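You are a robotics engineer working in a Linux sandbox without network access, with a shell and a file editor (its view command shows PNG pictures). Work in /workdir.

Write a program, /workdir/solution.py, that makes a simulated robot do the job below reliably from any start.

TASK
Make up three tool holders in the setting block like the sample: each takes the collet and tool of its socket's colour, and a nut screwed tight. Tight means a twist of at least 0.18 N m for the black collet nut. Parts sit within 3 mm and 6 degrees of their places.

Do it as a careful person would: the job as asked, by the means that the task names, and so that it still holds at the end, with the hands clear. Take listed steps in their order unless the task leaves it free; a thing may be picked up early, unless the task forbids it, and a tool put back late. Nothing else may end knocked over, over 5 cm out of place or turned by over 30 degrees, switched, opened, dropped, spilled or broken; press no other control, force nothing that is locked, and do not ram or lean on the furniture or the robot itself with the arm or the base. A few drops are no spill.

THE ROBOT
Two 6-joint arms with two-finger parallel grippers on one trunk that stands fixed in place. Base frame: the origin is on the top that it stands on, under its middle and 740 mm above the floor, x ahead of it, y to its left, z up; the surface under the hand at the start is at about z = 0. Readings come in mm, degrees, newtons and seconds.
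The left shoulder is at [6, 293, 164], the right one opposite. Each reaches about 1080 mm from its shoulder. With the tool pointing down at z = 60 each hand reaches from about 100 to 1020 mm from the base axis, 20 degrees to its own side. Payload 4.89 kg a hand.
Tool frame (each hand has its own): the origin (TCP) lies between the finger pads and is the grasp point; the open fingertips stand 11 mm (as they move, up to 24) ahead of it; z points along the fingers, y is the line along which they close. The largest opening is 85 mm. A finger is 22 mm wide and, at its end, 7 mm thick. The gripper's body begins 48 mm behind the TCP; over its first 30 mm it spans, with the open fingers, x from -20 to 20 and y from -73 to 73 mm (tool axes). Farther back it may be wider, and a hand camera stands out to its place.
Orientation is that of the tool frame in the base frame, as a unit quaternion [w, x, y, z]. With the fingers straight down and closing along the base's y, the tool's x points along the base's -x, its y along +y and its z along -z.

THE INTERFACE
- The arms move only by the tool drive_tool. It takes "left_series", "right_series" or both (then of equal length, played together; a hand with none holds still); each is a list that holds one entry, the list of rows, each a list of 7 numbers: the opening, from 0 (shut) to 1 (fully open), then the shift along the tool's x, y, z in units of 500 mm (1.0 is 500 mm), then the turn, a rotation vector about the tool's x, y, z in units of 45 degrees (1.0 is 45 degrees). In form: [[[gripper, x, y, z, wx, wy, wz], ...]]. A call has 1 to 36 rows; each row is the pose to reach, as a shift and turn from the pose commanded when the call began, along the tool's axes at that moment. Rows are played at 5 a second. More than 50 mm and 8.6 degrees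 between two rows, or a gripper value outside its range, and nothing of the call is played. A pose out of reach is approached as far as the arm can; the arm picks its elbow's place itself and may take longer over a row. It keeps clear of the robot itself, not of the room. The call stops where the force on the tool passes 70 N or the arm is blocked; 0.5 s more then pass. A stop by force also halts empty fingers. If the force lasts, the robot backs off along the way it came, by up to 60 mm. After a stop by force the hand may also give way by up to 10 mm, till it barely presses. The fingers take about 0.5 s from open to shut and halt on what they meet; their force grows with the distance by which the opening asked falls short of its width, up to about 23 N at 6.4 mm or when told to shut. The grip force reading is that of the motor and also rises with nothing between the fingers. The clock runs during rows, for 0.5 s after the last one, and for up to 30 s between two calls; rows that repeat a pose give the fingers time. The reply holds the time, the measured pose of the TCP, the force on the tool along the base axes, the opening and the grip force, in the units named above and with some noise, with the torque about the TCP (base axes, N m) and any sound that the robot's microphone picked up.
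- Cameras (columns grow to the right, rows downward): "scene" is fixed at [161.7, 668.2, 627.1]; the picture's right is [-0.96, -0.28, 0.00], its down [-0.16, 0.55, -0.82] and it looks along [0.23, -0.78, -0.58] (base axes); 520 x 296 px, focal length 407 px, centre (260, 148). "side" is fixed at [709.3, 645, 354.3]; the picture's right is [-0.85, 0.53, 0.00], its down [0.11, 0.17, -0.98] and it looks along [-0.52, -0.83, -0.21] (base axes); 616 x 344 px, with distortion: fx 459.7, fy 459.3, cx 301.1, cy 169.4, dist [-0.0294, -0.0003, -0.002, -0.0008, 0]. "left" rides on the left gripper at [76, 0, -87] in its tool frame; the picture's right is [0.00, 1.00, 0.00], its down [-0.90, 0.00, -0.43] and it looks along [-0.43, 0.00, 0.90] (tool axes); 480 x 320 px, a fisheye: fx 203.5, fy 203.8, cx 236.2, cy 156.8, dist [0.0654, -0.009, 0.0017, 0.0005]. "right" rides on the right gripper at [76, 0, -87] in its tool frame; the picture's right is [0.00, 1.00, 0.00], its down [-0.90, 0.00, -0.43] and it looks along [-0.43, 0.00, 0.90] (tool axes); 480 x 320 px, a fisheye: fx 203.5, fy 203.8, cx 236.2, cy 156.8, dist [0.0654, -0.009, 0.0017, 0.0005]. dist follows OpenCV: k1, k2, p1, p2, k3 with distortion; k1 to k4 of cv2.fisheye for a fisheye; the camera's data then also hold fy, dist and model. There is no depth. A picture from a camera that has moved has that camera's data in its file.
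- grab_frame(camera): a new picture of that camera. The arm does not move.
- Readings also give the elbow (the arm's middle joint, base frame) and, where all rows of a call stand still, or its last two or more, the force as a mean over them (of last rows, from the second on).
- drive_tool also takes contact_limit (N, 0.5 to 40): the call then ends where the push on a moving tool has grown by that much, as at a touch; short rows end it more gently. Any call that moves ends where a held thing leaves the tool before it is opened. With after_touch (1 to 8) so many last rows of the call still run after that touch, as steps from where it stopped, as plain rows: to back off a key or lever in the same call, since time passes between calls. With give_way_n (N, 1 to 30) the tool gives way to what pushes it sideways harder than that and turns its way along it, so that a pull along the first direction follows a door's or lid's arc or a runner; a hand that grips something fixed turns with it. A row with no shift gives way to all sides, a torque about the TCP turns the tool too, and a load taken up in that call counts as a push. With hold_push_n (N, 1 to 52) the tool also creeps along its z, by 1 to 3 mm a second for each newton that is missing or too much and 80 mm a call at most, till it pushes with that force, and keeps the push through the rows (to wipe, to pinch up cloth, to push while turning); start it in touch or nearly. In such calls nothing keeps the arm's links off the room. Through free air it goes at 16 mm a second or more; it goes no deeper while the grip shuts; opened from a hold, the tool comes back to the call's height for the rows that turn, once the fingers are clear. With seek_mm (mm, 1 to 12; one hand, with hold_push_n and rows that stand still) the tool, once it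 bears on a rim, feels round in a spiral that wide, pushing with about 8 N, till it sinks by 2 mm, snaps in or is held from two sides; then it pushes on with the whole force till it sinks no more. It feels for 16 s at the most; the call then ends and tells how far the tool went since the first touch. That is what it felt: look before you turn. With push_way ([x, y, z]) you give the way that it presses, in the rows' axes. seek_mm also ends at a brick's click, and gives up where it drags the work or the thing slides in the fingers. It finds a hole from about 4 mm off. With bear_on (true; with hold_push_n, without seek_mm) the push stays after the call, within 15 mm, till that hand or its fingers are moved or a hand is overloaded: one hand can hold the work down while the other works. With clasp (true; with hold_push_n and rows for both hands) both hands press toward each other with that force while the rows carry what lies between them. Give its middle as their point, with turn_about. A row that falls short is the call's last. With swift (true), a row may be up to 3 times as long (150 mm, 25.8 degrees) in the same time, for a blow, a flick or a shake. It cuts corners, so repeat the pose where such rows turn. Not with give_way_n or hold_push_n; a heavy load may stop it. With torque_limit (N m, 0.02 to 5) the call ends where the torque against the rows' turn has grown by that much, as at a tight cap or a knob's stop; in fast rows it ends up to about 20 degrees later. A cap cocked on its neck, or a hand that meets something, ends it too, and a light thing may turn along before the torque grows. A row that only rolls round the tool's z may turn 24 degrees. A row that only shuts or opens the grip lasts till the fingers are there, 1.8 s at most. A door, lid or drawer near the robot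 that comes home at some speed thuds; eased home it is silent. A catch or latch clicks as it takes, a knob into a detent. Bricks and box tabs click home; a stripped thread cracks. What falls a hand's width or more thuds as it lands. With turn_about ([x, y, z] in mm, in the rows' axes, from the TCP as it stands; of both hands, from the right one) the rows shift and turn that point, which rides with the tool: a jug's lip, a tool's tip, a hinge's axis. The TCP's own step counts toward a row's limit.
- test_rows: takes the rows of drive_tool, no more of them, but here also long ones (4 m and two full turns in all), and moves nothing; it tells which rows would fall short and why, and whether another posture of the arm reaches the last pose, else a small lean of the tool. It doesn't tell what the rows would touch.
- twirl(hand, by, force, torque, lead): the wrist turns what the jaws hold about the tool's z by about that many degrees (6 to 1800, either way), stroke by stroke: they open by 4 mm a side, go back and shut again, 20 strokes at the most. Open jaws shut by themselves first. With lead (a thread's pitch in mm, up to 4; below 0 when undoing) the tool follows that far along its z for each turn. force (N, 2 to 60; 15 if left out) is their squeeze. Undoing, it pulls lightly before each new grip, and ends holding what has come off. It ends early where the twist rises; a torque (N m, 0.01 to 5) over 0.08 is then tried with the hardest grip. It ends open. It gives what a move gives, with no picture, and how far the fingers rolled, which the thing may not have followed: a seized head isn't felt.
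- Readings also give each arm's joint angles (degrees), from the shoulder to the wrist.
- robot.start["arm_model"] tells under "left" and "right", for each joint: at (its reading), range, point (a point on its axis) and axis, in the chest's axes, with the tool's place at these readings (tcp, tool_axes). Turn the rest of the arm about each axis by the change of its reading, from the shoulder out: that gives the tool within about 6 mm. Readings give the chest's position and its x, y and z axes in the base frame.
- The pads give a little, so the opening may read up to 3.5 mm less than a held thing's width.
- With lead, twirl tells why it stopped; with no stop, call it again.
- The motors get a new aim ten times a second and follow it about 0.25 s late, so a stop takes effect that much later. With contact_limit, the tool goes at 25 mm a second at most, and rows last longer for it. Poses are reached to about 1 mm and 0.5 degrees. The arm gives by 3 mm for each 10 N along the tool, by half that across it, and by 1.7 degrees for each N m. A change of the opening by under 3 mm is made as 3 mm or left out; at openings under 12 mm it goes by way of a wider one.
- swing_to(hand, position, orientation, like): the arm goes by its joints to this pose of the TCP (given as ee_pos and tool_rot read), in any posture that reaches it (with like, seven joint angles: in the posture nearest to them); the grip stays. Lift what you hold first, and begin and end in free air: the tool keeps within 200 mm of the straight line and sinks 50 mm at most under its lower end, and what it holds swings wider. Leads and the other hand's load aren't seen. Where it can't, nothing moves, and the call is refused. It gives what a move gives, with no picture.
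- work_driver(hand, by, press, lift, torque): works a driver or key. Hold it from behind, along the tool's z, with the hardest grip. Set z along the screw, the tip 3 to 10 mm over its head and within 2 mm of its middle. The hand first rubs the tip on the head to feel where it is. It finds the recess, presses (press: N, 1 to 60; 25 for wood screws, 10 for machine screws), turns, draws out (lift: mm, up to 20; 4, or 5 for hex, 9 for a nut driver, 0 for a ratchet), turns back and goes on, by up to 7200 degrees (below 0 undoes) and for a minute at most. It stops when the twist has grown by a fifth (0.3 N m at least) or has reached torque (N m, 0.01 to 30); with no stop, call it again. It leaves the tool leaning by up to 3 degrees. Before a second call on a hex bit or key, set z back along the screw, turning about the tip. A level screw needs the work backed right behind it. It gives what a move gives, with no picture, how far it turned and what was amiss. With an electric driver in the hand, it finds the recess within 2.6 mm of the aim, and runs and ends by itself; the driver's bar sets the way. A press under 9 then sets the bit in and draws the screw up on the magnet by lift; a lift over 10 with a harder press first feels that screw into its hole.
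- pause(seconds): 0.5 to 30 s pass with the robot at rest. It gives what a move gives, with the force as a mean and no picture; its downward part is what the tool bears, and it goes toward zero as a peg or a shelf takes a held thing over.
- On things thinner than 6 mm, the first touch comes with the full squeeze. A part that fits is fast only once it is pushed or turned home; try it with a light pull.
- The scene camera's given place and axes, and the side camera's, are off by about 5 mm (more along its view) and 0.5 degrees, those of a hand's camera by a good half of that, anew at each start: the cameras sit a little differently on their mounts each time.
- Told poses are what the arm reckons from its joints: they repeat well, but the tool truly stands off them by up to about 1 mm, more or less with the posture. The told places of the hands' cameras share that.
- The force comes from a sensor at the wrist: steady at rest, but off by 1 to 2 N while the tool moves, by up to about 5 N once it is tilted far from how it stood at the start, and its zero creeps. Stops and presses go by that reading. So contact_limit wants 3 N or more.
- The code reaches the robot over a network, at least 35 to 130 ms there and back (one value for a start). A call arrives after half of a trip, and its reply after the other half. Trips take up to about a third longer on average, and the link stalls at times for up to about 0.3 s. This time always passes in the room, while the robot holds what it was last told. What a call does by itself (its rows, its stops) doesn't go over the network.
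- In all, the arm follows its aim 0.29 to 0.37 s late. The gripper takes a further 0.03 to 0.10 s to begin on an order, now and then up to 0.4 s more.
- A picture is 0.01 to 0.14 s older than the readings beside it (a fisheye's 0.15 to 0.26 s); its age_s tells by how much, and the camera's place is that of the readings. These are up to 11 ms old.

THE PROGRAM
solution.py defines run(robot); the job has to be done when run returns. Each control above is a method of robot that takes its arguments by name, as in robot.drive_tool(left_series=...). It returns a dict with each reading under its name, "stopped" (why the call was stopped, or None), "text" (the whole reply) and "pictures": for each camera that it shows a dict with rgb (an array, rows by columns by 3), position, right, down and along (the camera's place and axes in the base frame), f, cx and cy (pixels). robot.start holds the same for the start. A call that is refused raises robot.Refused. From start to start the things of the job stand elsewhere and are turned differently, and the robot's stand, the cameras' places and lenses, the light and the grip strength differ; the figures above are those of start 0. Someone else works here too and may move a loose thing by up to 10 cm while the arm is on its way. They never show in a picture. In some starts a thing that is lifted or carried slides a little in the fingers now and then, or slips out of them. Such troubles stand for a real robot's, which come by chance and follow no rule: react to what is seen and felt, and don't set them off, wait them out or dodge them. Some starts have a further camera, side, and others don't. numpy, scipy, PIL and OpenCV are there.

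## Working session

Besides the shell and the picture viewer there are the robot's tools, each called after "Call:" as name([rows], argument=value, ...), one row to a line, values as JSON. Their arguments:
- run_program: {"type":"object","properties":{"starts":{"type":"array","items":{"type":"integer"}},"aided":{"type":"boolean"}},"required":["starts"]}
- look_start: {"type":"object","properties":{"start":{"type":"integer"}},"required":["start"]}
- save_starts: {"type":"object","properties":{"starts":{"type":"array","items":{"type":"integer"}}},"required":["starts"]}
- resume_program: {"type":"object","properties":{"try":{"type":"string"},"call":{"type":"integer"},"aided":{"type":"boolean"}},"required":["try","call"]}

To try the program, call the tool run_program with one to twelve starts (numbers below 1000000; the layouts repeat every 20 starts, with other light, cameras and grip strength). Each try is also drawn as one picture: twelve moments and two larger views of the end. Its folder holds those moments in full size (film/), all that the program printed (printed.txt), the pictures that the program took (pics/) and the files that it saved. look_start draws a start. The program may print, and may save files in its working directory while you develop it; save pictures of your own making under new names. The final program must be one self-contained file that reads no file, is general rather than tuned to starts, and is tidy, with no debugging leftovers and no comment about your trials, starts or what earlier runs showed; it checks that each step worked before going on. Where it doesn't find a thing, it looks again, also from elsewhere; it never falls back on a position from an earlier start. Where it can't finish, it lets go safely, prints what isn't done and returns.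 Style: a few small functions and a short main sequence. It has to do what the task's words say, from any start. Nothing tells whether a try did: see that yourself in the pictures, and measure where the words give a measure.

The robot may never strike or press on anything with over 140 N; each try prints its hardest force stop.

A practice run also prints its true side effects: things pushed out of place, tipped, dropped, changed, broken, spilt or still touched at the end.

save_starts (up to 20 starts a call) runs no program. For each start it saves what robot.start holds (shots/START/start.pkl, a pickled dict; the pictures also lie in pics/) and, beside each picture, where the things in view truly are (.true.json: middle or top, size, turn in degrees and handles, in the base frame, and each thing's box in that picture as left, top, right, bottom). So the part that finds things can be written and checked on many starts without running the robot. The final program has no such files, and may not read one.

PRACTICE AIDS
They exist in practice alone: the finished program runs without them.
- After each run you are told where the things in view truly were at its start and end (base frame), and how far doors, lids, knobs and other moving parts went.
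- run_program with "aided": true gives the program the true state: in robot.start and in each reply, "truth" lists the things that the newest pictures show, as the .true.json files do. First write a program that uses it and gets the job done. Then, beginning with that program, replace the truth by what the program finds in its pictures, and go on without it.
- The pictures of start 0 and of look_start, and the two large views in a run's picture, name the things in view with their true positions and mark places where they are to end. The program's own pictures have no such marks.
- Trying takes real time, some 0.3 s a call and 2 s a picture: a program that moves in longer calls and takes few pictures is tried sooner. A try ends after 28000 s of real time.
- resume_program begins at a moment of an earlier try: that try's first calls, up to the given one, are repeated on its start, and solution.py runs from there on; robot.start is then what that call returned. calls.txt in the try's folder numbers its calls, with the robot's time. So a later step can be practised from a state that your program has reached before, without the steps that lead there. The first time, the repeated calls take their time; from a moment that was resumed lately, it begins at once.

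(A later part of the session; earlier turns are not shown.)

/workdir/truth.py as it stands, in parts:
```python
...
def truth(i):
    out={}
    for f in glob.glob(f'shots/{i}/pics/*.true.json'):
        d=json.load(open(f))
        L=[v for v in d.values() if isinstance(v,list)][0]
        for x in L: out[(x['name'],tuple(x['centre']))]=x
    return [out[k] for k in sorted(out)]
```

View /workdir/v/a.png

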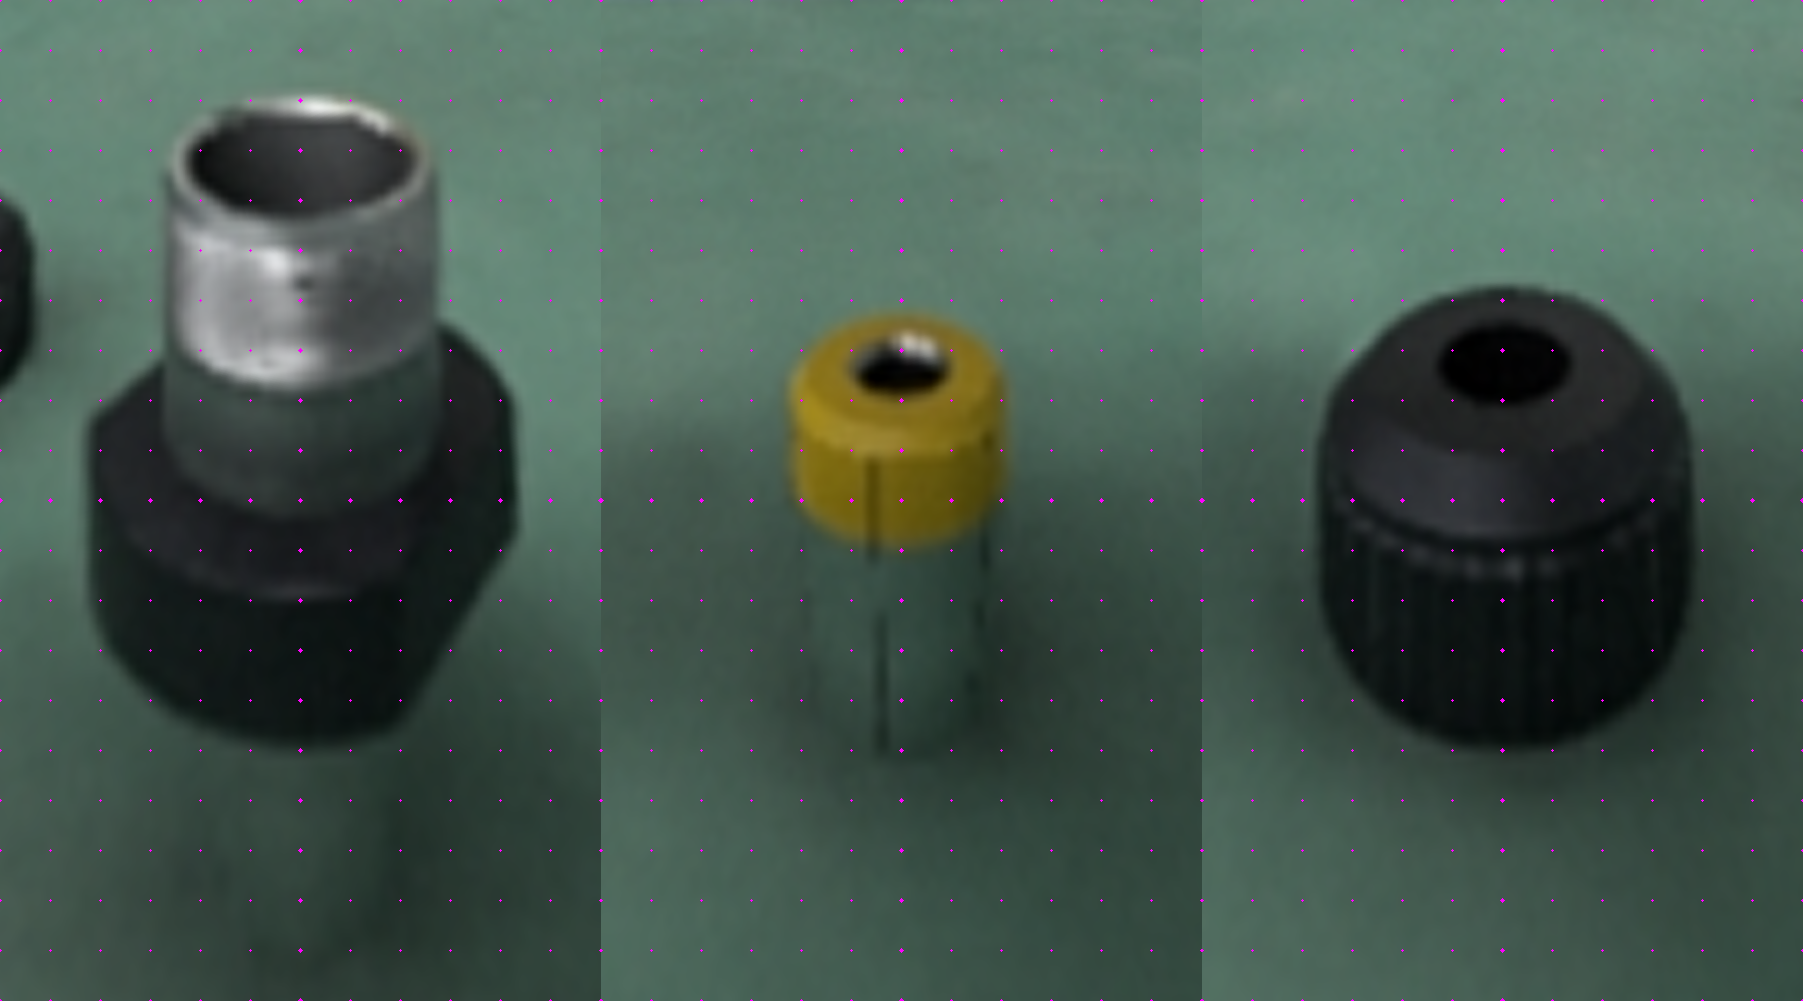

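View /workdir/v/b.png

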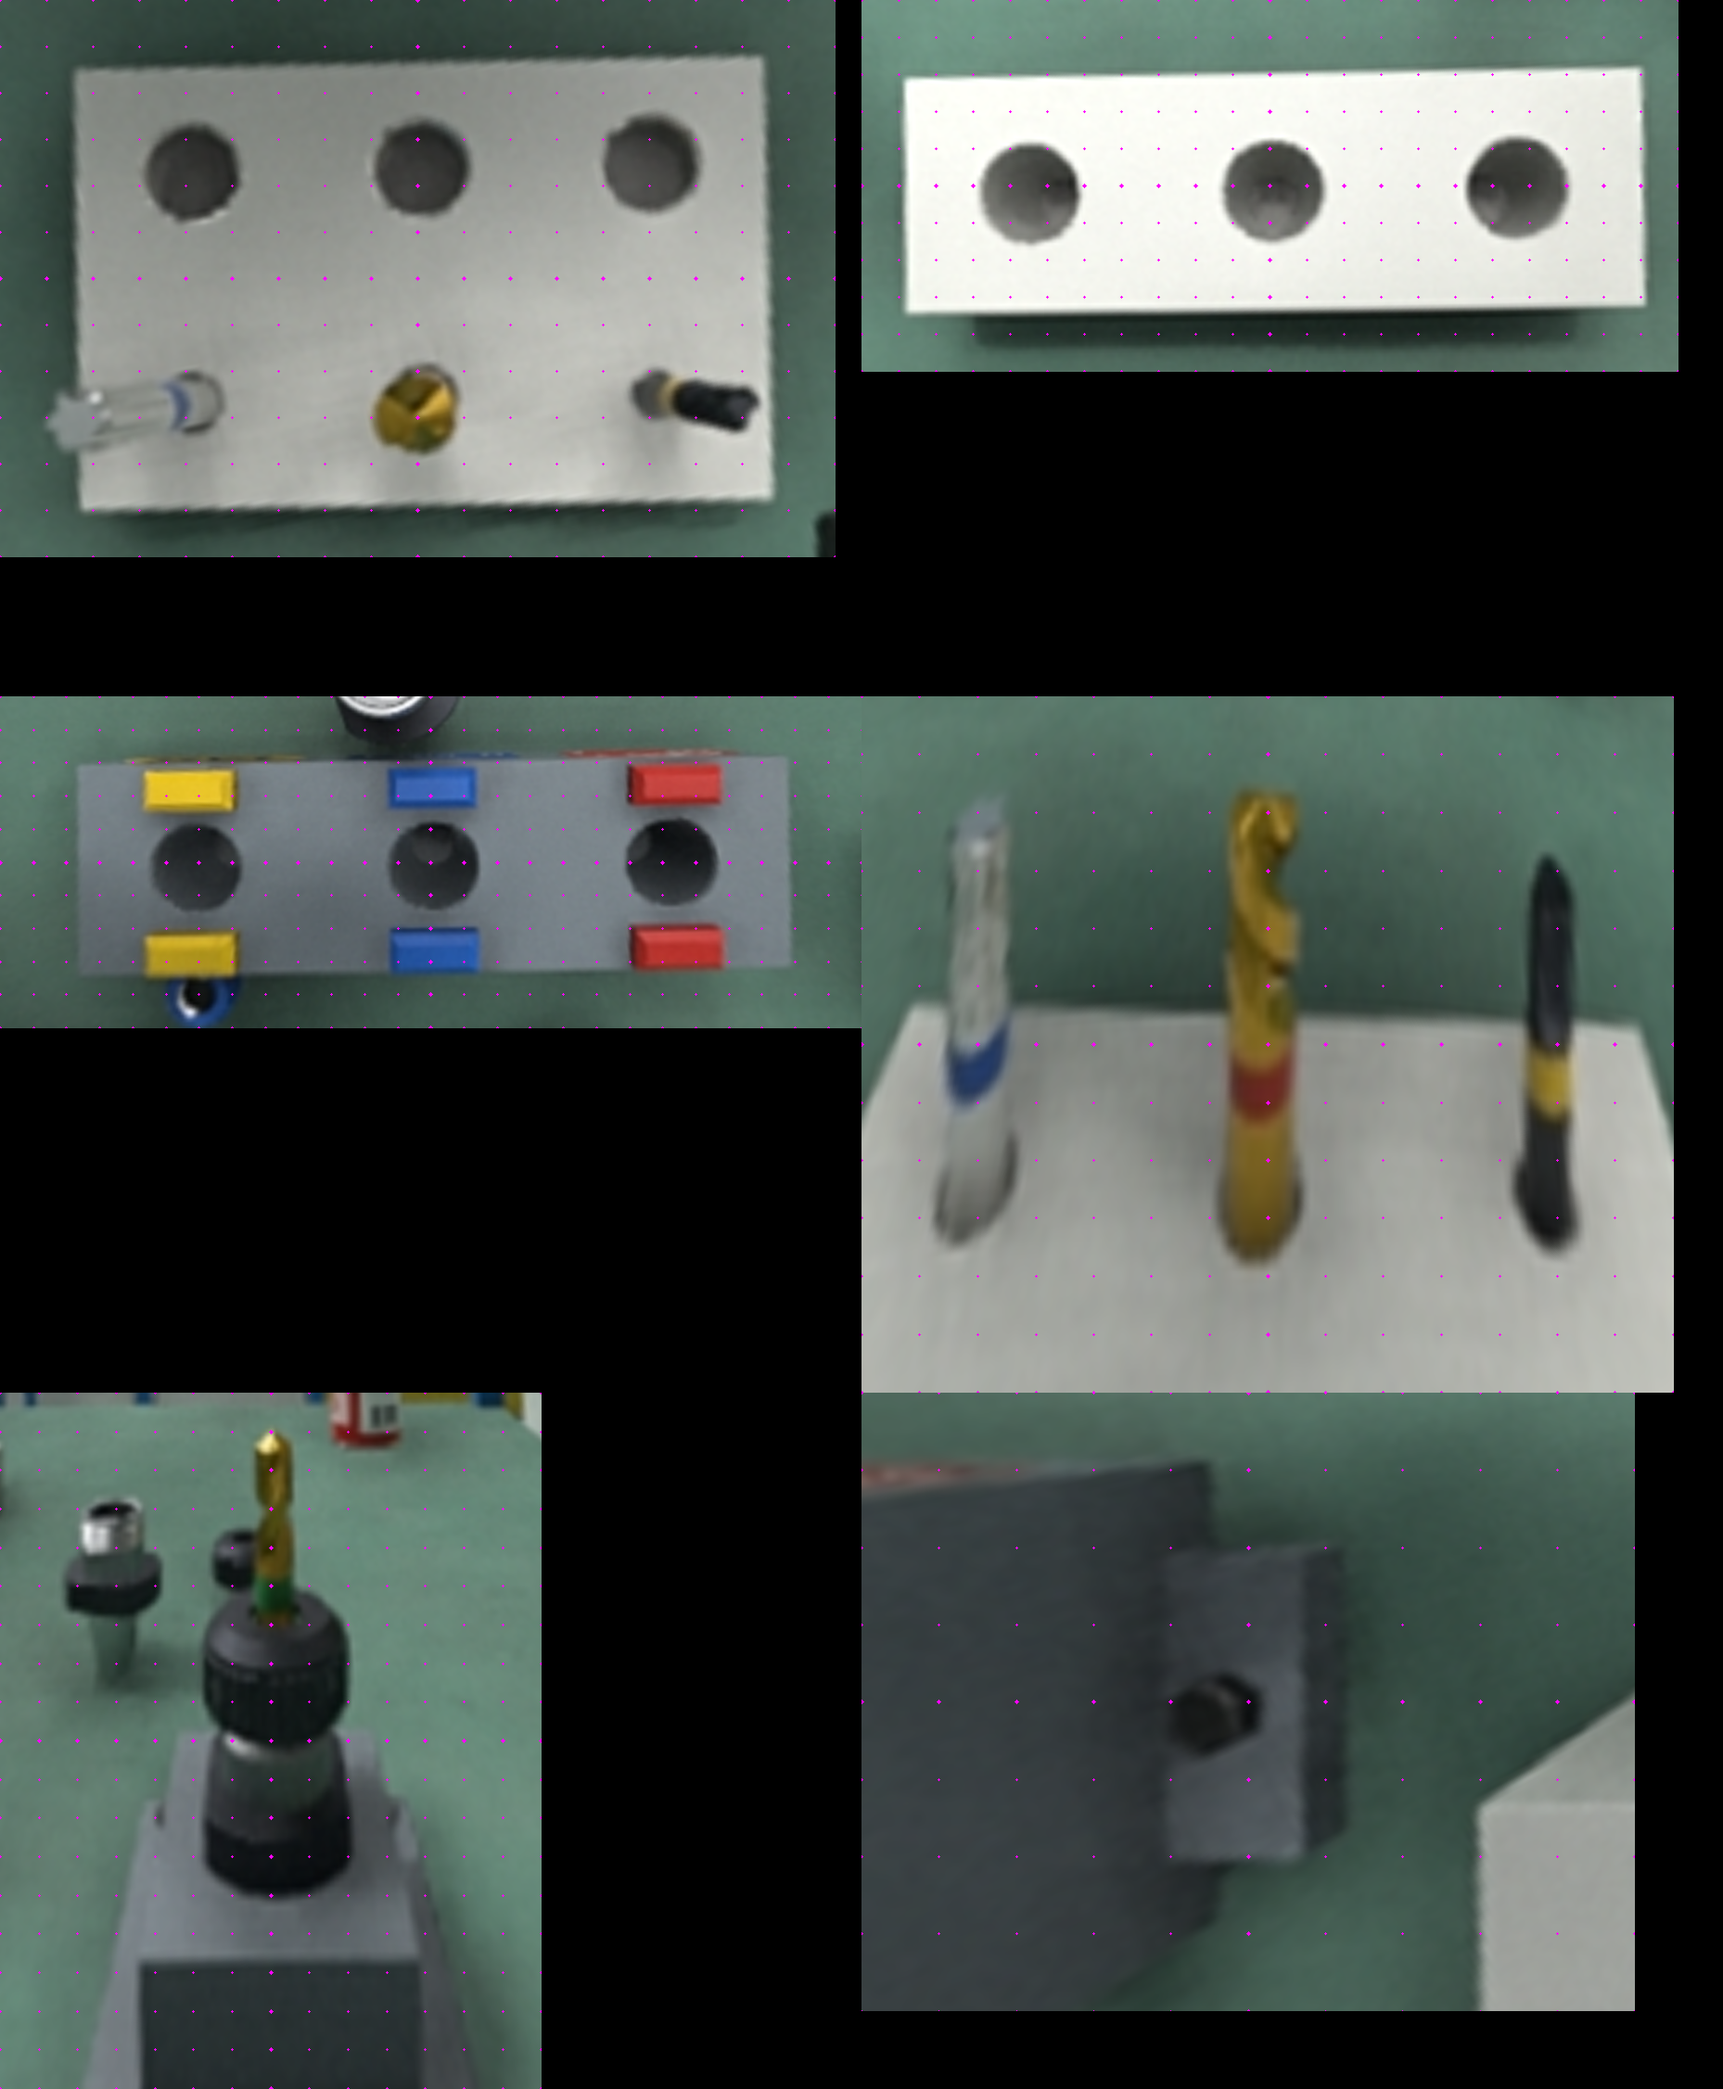

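```bash
cd /workdir && ls && cat lib0.py && cat arm0.py && cat cam0.py && cat truth.py
```

```text
arm0.py
cam0.py
e1.py
e2.py
e3.py
e4.py
e5.py
e6.py
e7.py
fit0.py
lib0.py
m5.npy
pics
runs
sheet.py
shots
solution.py
start0
truth.py
v
import numpy as np, cv2, pickle, time
from scipy.spatial.transform import Rotation as Rot

def down(yaw=0.0, tilt=0.0):
    return Rot.from_euler('z', yaw, degrees=True).as_matrix() @ np.diag([-1., 1, -1]) @ Rot.from_euler('y', tilt, degrees=True).as_matrix()

class Bot:
    def __init__(s, robot):
        s.robot = robot; s.last = robot.start
        s.grip = {h: 0. if robot.start[h + '_grip_force'] > 10 else min(1., robot.start[h + '_grip_width'] / 85) for h in ('left', 'right')}
        s.cmd = {h: s.pose(h) for h in ('left', 'right')}
        s.shots = []
    def pose(s, h):
        w, x, y, z = s.last[h + '_tool_rot']
        return np.array(s.last[h + '_ee_pos'], float), Rot.from_quat([x, y, z, w]).as_matrix()
    def call(s, name, **k):
        t = time.time()
        r = getattr(s.robot, name)(**k)
        s.dt = time.time() - t
        if 'left_ee_pos' in r: s.last = r
        if name in ('twirl', 'swing_to'): s.cmd[k['hand']] = s.pose(k['hand'])
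        return r
    def move(s, h, p=None, R=None, grip=None, step=45., hold=0, trust=0.3, **k):
        R = s.cmd[h][1] if R is None else R
        p = s.cmd[h][0] if p is None else np.array(p, float)
        if grip is not None: s.grip[h] = grip
        while True:
            p0, R0 = s.cmd[h]
            d = R0.T @ (p - p0); w = Rot.from_matrix(R0.T @ R).as_rotvec(degrees=True)
            n = int(max(1, np.ceil(np.linalg.norm(d) / step), np.ceil(np.linalg.norm(w) / 8)))
            ts = ([(i + 1) / n for i in range(n)] + [1] * hold)[:36]
            rows = [[float(s.grip[h]), *map(float, d * t / 500), *map(float, w * t / 45)] for t in ts]
            r = s.call('drive_tool', **{h + '_series': [rows]}, **k)
            s.cmd[h] = p0 + R0 @ d * ts[-1], R0 @ Rot.from_rotvec(w * ts[-1], degrees=True).as_matrix()
            if r['stopped'] or ts[-1] == 1: break
        q, Q = s.pose(h); cp, cR = s.cmd[h]
        if r['stopped'] or 'hold_push_n' in k or np.linalg.norm(q - cp) > 5:
            s.cmd[h] = q, Q
            if not r['stopped'] and 'hold_push_n' not in k: print('SHORT', (q - cp).round(1)); note(r)
        elif hold >= 2:
            s.cmd[h] = cp + trust * (q - cp), Rot.from_rotvec(trust * Rot.from_matrix(Q @ cR.T).as_rotvec()).as_matrix() @ cR
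        return r
    def show(s, h, tag=''):
        L = s.last
        p, R = s.pose(h)
        print(tag, 't', L['clock'], 'p', p, 'z', R[:2, 2].round(3), 'yaw %.1f' % np.degrees(np.arctan2(-R[0, 1], R[1, 1])), 'F', L[h + '_wrist_force'], 'M', L[h + '_moment'], 'w', L[h + '_grip_width'], 'gf', L[h + '_grip_force'], (L.get('stopped') or '')[:60])
    def snap(s, h, tag=''):
        r = s.call('grab_frame', camera=h)
        pic = dict(r['pictures'][h]); pic['tag'] = tag; pic['cam'] = h; pic['truth'] = r.get('truth')
        if h in ('left', 'right'): pic['pose'] = s.pose(h); pic['width'] = s.last[h + '_grip_width']
        s.shots.append(pic)
        return pic
    def save(s):
        pickle.dump(s.shots, open('shots.pkl', 'wb'))
    def goto(s, h, p, R=None, grip=None, tol=0.4, **k):
        r = s.move(h, p, R, grip, hold=2, **k)
        for i in range(3):
            if r['stopped'] or np.linalg.norm((s.pose(h)[0] - p)[:2]) < tol: break
            r = s.move(h, p, R, hold=2, trust=0.5)
        return r
    def over(s, h, p, R, grip=None, z=170):
        p0, _ = s.cmd[h]
        if p0[2] < z - 5: s.move(h, [p0[0], p0[1], z])
        s.move(h, [p[0], p[1], max(z, p[2])], R, grip, hold=2)
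        return s.goto(h, np.array(p, float), R)
    def fingers(s, h, w):
        s.grip[h] = w / 85
        return s.call('drive_tool', **{h + '_series': [[[w / 85, 0, 0, 0, 0, 0, 0]] * 3]})
    def tell(s, pic, near, r=25):
        for t in pic['truth']:
            if np.hypot(*(np.array(t['centre'][:2]) - near[:2])) < r: print('   T', t['name'], t['centre'], 'yaw', t['yaw'], 'tilt', t['tilt'], t['foot_top_z'])
def note(r):
    print('   >', ' | '.join(l for l in r['text'].split('\n') if not l.startswith(('left', 'right', 'chest', 'clock')))[:300])
import numpy as np
from scipy.spatial.transform import Rotation as Rot
UP=np.array([0,0,1.])
def chain(a,b,r,n): return [(*(np.array(a,float)+(np.array(b,float)-a)*t),r) for t in np.linspace(0,1,n)]
def hand_balls(w):
    tip=24.5-13.5*(w/85)**2.6
    B=[]
    for s in(-1,1):
        for x in(-7,0,7):
            B+=chain((x,s*(w/2+4),tip-4),(x,s*(w/2+4),tip-36),4.5,6)
        for x in (-8,8):
            B+=chain((x,s*(w/2+11),tip-48),(x,s*(46+w*0.18),-66),12,4)
    B+=chain((0,-45,-70),(0,45,-70),22,5)+chain((0,0,-105),(0,0,-225),41,5)
    B+=[(76,0,-90,22),(50,0,-112,12),(-45,0,-100,24)]
    return np.array(B)
def arm_balls(base,side,p,R):
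    z=R[:,2]; W=p-242*z; d=W-base; r=np.hypot(d[0],d[1])
    th=np.arctan2(d[1],d[0])-side*np.arcsin(134/r)
    u=np.array([np.cos(th),np.sin(th),0]); n=side*np.array([-u[1],u[0],0])
    a5=np.cross(z,n)*side; a5/=np.linalg.norm(a5)
    if a5@u<0: print('flip')
    w1=W-100*a5-127*n
    q=w1-base; D=np.hypot(q@u,q[2]); el=np.arctan2(q[2],q@u)+np.arccos((425**2+D*D-392**2)/(2*425*D))
    e=base+425*(np.cos(el)*u+np.sin(el)*UP)
    B=chain(base-100*UP,base+20*UP,62,3)+chain(base+60*n,base+150*n,62,3)+chain(base+138*n,e+138*n,50,8)+chain(e+30*n,e+150*n,58,3)+chain(e+7*n,w1,40,9)+chain(w1-15*n,w1+120*n,42,4)+chain(W-110*a5,W,42,4)+[(*(W-20*z),42)]
    return np.array(B),e
import numpy as np, cv2
def axes(pic): return np.array([pic['right'],pic['down'],pic['along']],float).T
def project(pic,P):
    q=(np.asarray(P,float)-pic['position'])@axes(pic)
    if pic.get('model')=='fisheye':
        r=np.hypot(q[...,0],q[...,1])+1e-9; th=np.arctan2(r,q[...,2]); k=pic['dist']; t2=th*th
        s=th*(1+t2*(k[0]+t2*(k[1]+t2*(k[2]+t2*k[3]))))/r
    else: s=1/q[...,2]
    return np.stack([pic['cx']+pic['f']*s*q[...,0],pic['cy']+pic.get('fy',pic['f'])*s*q[...,1]],-1)
def ray(pic,uv):
    uv=np.asarray(uv,float)
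    x=(uv[...,0]-pic['cx'])/pic['f']; y=(uv[...,1]-pic['cy'])/pic['fy']; d=np.hypot(x,y)+1e-9; th=d.copy(); k=pic['dist']
    for _ in range(12):
        t2=th*th; th=d/(1+t2*(k[0]+t2*(k[1]+t2*(k[2]+t2*k[3]))))
    return np.stack([np.sin(th)*x/d,np.sin(th)*y/d,np.cos(th)],-1)@axes(pic).T
def plane(pic,o,u,v,half,res,grid=10):
    a=np.arange(-half[0],half[0]+1e-6,res); b=np.arange(-half[1],half[1]+1e-6,res)
    A,B=np.meshgrid(a,b)
    P=np.asarray(o,float)+A[...,None]*np.asarray(u,float)+B[...,None]*np.asarray(v,float)
    uv=project(pic,P).astype(np.float32)
    im=cv2.remap(pic['rgb'][...,::-1].copy(),uv[...,0],uv[...,1],cv2.INTER_CUBIC)
    if grid:
        for g in np.arange(-(half[0]//grid)*grid,half[0]+1,grid):
            for k in np.arange(-(half[1]//grid)*grid,half[1]+1,grid):
                c=(int(round((g+half[0])/res)),int(round((k+half[1])/res)))
                cv2.circle(im,c,2 if g==0 or k==0 else 1,(255,0,255),-1)
    return im
import json,glob,pickle
def truth(i):
    out={}
    for f in glob.glob(f'shots/{i}/pics/*.true.json'):
        d=json.load(open(f))
        L=[v for v in d.values() if isinstance(v,list)][0]
        for x in L: out[(x['name'],tuple(x['centre']))]=x
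    return [out[k] for k in sorted(out)]
```

```bash
cd /workdir && cat fit0.py && cat sheet.py && ls runs && ls shots && python3 -c "
from truth import truth
for t in truth(0): print(t)
"
```

```text
import numpy as np, cv2
from scipy.spatial.transform import Rotation as Rot
from scipy.optimize import least_squares
from cam0 import *
def corrected(pic,m):
    q=dict(pic); A=axes(pic); q['position']=pic['position']+A@m[:3]; A=A@Rot.from_rotvec(m[3:6],degrees=True).as_matrix()
    q['right'],q['down'],q['along']=A.T; return q
def find_edges(pic,C,P,N,rng):
    uv=project(pic,P); T=np.cross(N,[0,0,1.]); t=project(pic,P+0.1*T)-uv; n=np.stack([t[:,1],-t[:,0]],1); n/=np.linalg.norm(n,axis=1)[:,None]
    n*=np.sign(((project(pic,P+0.1*N)-uv)*n).sum(1))[:,None]
    s=np.arange(-rng-1,rng+1.01,.25); X=(uv[:,None]+s[None,:,None]*n[:,None]).astype(np.float32)
    v=cv2.remap(C,X[...,0],X[...,1],cv2.INTER_CUBIC); g=v[:,:-6]-v[:,6:]; s=s[3:-3]
    k=g[:,1:-1].argmax(1)+1; i=np.arange(len(k)); a,b,c=g[i,k-1],g[i,k],g[i,k+1]
    off=s[k]+np.clip(.25*.5*(a-c)/(a-2*b+c-1e-9),-.25,.25)
    ok=(uv[:,0]>8)&(uv[:,0]<472)&(uv[:,1]>5)&(uv[:,1]<185)
    return uv+off[:,None]*n,n,b*ok
import sys,pickle,cv2,numpy as np
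def sheet(ims,out,cols=2,scale=2):
    ims=[cv2.resize(i,None,fx=scale,fy=scale,interpolation=cv2.INTER_CUBIC) for i in ims]
    H=max(i.shape[0] for i in ims);W=max(i.shape[1] for i in ims)
    ims=[np.pad(i,((0,H-i.shape[0]),(0,W-i.shape[1]),(0,0))) for i in ims]
    while len(ims)%cols: ims.append(np.zeros_like(ims[0]))
    cv2.imwrite(out,np.vstack([np.hstack(ims[j:j+cols]) for j in range(0,len(ims),cols)]))
if __name__=='__main__':
    S=pickle.load(open(sys.argv[1]+'/shots.pkl','rb'))
    idx=eval(sys.argv[2]); cols=int(sys.argv[3]); sc=float(sys.argv[4])
    sheet([S[i]['rgb'][...,::-1].copy() for i in idx],sys.argv[5] if len(sys.argv)>5 else 'v/a.png',cols,sc)
002_start13
004_start0
005_start5
006_start5
007_start5
008_start5
009_start16
010_start5
0
1
10
11
12
13
14
15
16
17
18
19
2
20
21
28
3
33
36
4
40
48
5
56
6
7
8
9
{'name': 'black collet nut', 'centre': [412.0, -465.0, 12.0], 'size': [38.0, 38.0, 23.0], 'yaw': -139.0, 'tilt': 0, 'foot_top_z': [0.0, 23.0], 'box': [14, 50, 34, 74]}
{'name': 'black collet nut', 'centre': [429.0, -8.0, 12.0], 'size': [38.0, 38.0, 23.0], 'yaw': -95.0, 'tilt': 0, 'foot_top_z': [0.0, 23.0], 'box': [186, 25, 209, 47]}
{'name': 'black collet nut', 'centre': [473.0, -315.0, 12.0], 'size': [38.0, 38.0, 23.0], 'yaw': 98.0, 'tilt': 0, 'foot_top_z': [0.0, 23.0], 'box': [56, 65, 77, 88]}
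{'name': 'blue collet', 'centre': [408.0, -137.0, 17.0], 'size': [22.0, 22.0, 33.0], 'yaw': 36.0, 'tilt': 0, 'foot_top_z': [0.0, 33.0], 'box': [119, 22, 139, 39]}
{'name': 'blue-banded reamer', 'centre': [240.0, -520.0, 45.0], 'size': [10.0, 10.0, 82.0], 'yaw': -107.0, 'tilt': 0, 'foot_top_z': [4.0, 86.0]}
{'name': 'finished sample chuck', 'centre': [570.0, -180.0, 82.0], 'size': [44.0, 38.0, 135.0], 'yaw': -90.0, 'tilt': 0, 'foot_top_z': [14.0, 149.0], 'box': [76, 110, 121, 141]}
{'name': 'holder rack', 'centre': [372.0, 133.0, 20.0], 'size': [200.0, 64.0, 40.0], 'yaw': -106.0, 'tilt': 0, 'foot_top_z': [0.0, 40.0], 'box': [215, -33, 348, 46]}
{'name': 'lid', 'centre': [660.0, 320.0, 153.0], 'size': [66.0, 66.0, 46.0], 'yaw': -90.0, 'tilt': 0, 'foot_top_z': [130.0, 176.0], 'box': [363, 167, 410, 217]}
{'name': 'penetrating oil can', 'centre': [660.0, 320.0, 81.0], 'size': [66.0, 66.0, 162.0], 'yaw': -90.0, 'tilt': 0, 'foot_top_z': [0.0, 162.0], 'box': [335, 140, 389, 196]}
{'name': 'red collet', 'centre': [199.0, -239.0, 17.0], 'size': [22.0, 22.0, 33.0], 'yaw': -118.0, 'tilt': 0, 'foot_top_z': [0.0, 33.0], 'box': [69, -69, 105, -38]}
{'name': 'red-banded drill', 'centre': [254.0, -472.0, 48.0], 'size': [12.0, 12.0, 88.0], 'yaw': -107.0, 'tilt': 0, 'foot_top_z': [4.0, 92.0]}
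{'name': 'tool holder', 'centre': [158.0, -120.0, 37.0], 'size': [44.0, 36.0, 74.0], 'yaw': -144.0, 'tilt': 0, 'foot_top_z': [0.0, 74.0], 'box': [140, -82, 148, -78]}
{'name': 'tool holder', 'centre': [212.0, 118.0, 37.0], 'size': [44.0, 36.0, 74.0], 'yaw': 57.0, 'tilt': 0, 'foot_top_z': [0.0, 74.0], 'box': [257, -91, 291, -64]}
{'name': 'tool holder', 'centre': [424.0, 32.0, 21.0], 'size': [44.0, 36.0, 74.0], 'yaw': 42.0, 'tilt': 67, 'foot_top_z': [-19.0, 62.0], 'box': [204, 13, 232, 54]}
{'name': 'yellow collet', 'centre': [257.0, -336.0, 17.0], 'size': [22.0, 22.0, 33.0], 'yaw': 100.0, 'tilt': 0, 'foot_top_z': [0.0, 33.0], 'box': [37, -31, 67, -1]}
{'name': 'yellow-banded tap', 'centre': [269.0, -424.0, 42.0], 'size': [8.0, 8.0, 76.0], 'yaw': -107.0, 'tilt': 0, 'foot_top_z': [4.0, 80.0], 'box': [16, -7, 31, 9]}
```

View /workdir/start0/pics/000_scene.png

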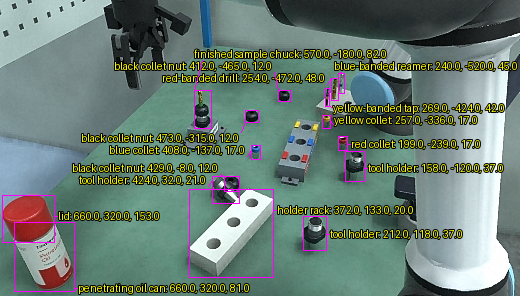

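```bash
cd /workdir && cat e5.py; echo ------; cat e6.py; python3 sheet.py runs/010_start5 'range(6)' 2 1.5 v/a.png
```

```text
def run(robot):
    b = Bot(robot); h = 'right'
    sock = np.array([300., -58])
    b.over(h, [401, -422, 130], down(79), 0.4); b.snap(h, 'pre')
    b.goto(h, np.array([401, -422, 90.]), down(79)); b.show(h, 'at drill')
    b.fingers(h, 0); b.show(h, 'closed'); b.tell(b.snap(h, 'held'), [401, -422])
    b.over(h, [*sock, 186], down(0), z=200); b.show(h, 'above'); b.tell(b.snap(h, 'above'), sock)
    for off in (2.0, 1.5, 1.0, 0.5, 0):
        b.goto(h, [sock[0], sock[1] + off, 184], down(0)); b.show(h, 'off %s' % off)
        b.move(h, [sock[0], sock[1] + off, 168], down(0), step=1.0, contact_limit=3); b.show(h, '   touch'); b.tell(b.snap(h, 'touch'), sock)
        if b.pose(h)[0][2] < 170: break
    b.move(h, [*sock, 130], down(0), step=2, contact_limit=5); b.show(h, 'bottom'); b.tell(b.snap(h, 'touch'), sock)
    b.fingers(h, 35); b.goto(h, np.array([*sock, 190]), down(0)); b.tell(b.snap(h, 'left'), sock)
    b.over(h, [451, -107, 27], down(0), 0.7, z=190)
    b.fingers(h, 0); b.show(h, 'closed'); b.snap(h, 'held')
    b.over(h, [*sock, 190], down(0), z=190); b.show(h, 'above'); b.tell(b.snap(h, 'above'), sock)
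    b.move(h, [*sock, 140], down(0), step=4, contact_limit=4); b.show(h, 'mid'); b.tell(b.snap(h, 'mid'), sock)
    b.move(h, [*sock, 95], down(0), step=3, contact_limit=5); b.show(h, 'touch'); b.tell(b.snap(h, 'touch'), sock)
    b.snap('side')
    b.save()
------
def run(robot):
    b = Bot(robot)
    def test(h, way):
        p0, R0 = b.cmd[h]
        rows = [[1., *map(float, R0.T @ (np.array(p) - p0) / 500), *map(float, Rot.from_matrix(R0.T @ R).as_rotvec(degrees=True) / 45)] for p, R in way]
        r = b.call('test_rows', **{h + '_series': [rows]})
        print(h, [p for p, R in way], '%.2f' % b.dt, {k: v for k, v in r.items() if k not in ('truth', 'pictures')})
    test('right', [([300, -300, 250], down(0))])
    test('right', [([225, -529, 250], down(0)), ([225, -529, 46], down(0))])
    test('right', [([225, -529, 250], down(90)), ([225, -529, 46], down(90))])
    test('right', [([225, -529, 250], down(-90)), ([225, -529, 46], down(-90))])
    test('right', [([150, -300, 250], down(90)), ([150, -300, 46], down(90))])
    test('right', [([150, 0, 250], down(90)), ([40, 0, 250], down(90))])
    test('right', [([500, 0, 250], down(90)), ([500, 0, 250], down(170)), ([500, 0, 250], down(250))])
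    test('right', [([500, 0, 250], down(0)), ([500, 600, 250], down(0))])
    test('left', [([250, -100, 250], down(0)), ([21, -313, 250], down(0)), ([21, -313, 46], down(0))])
```

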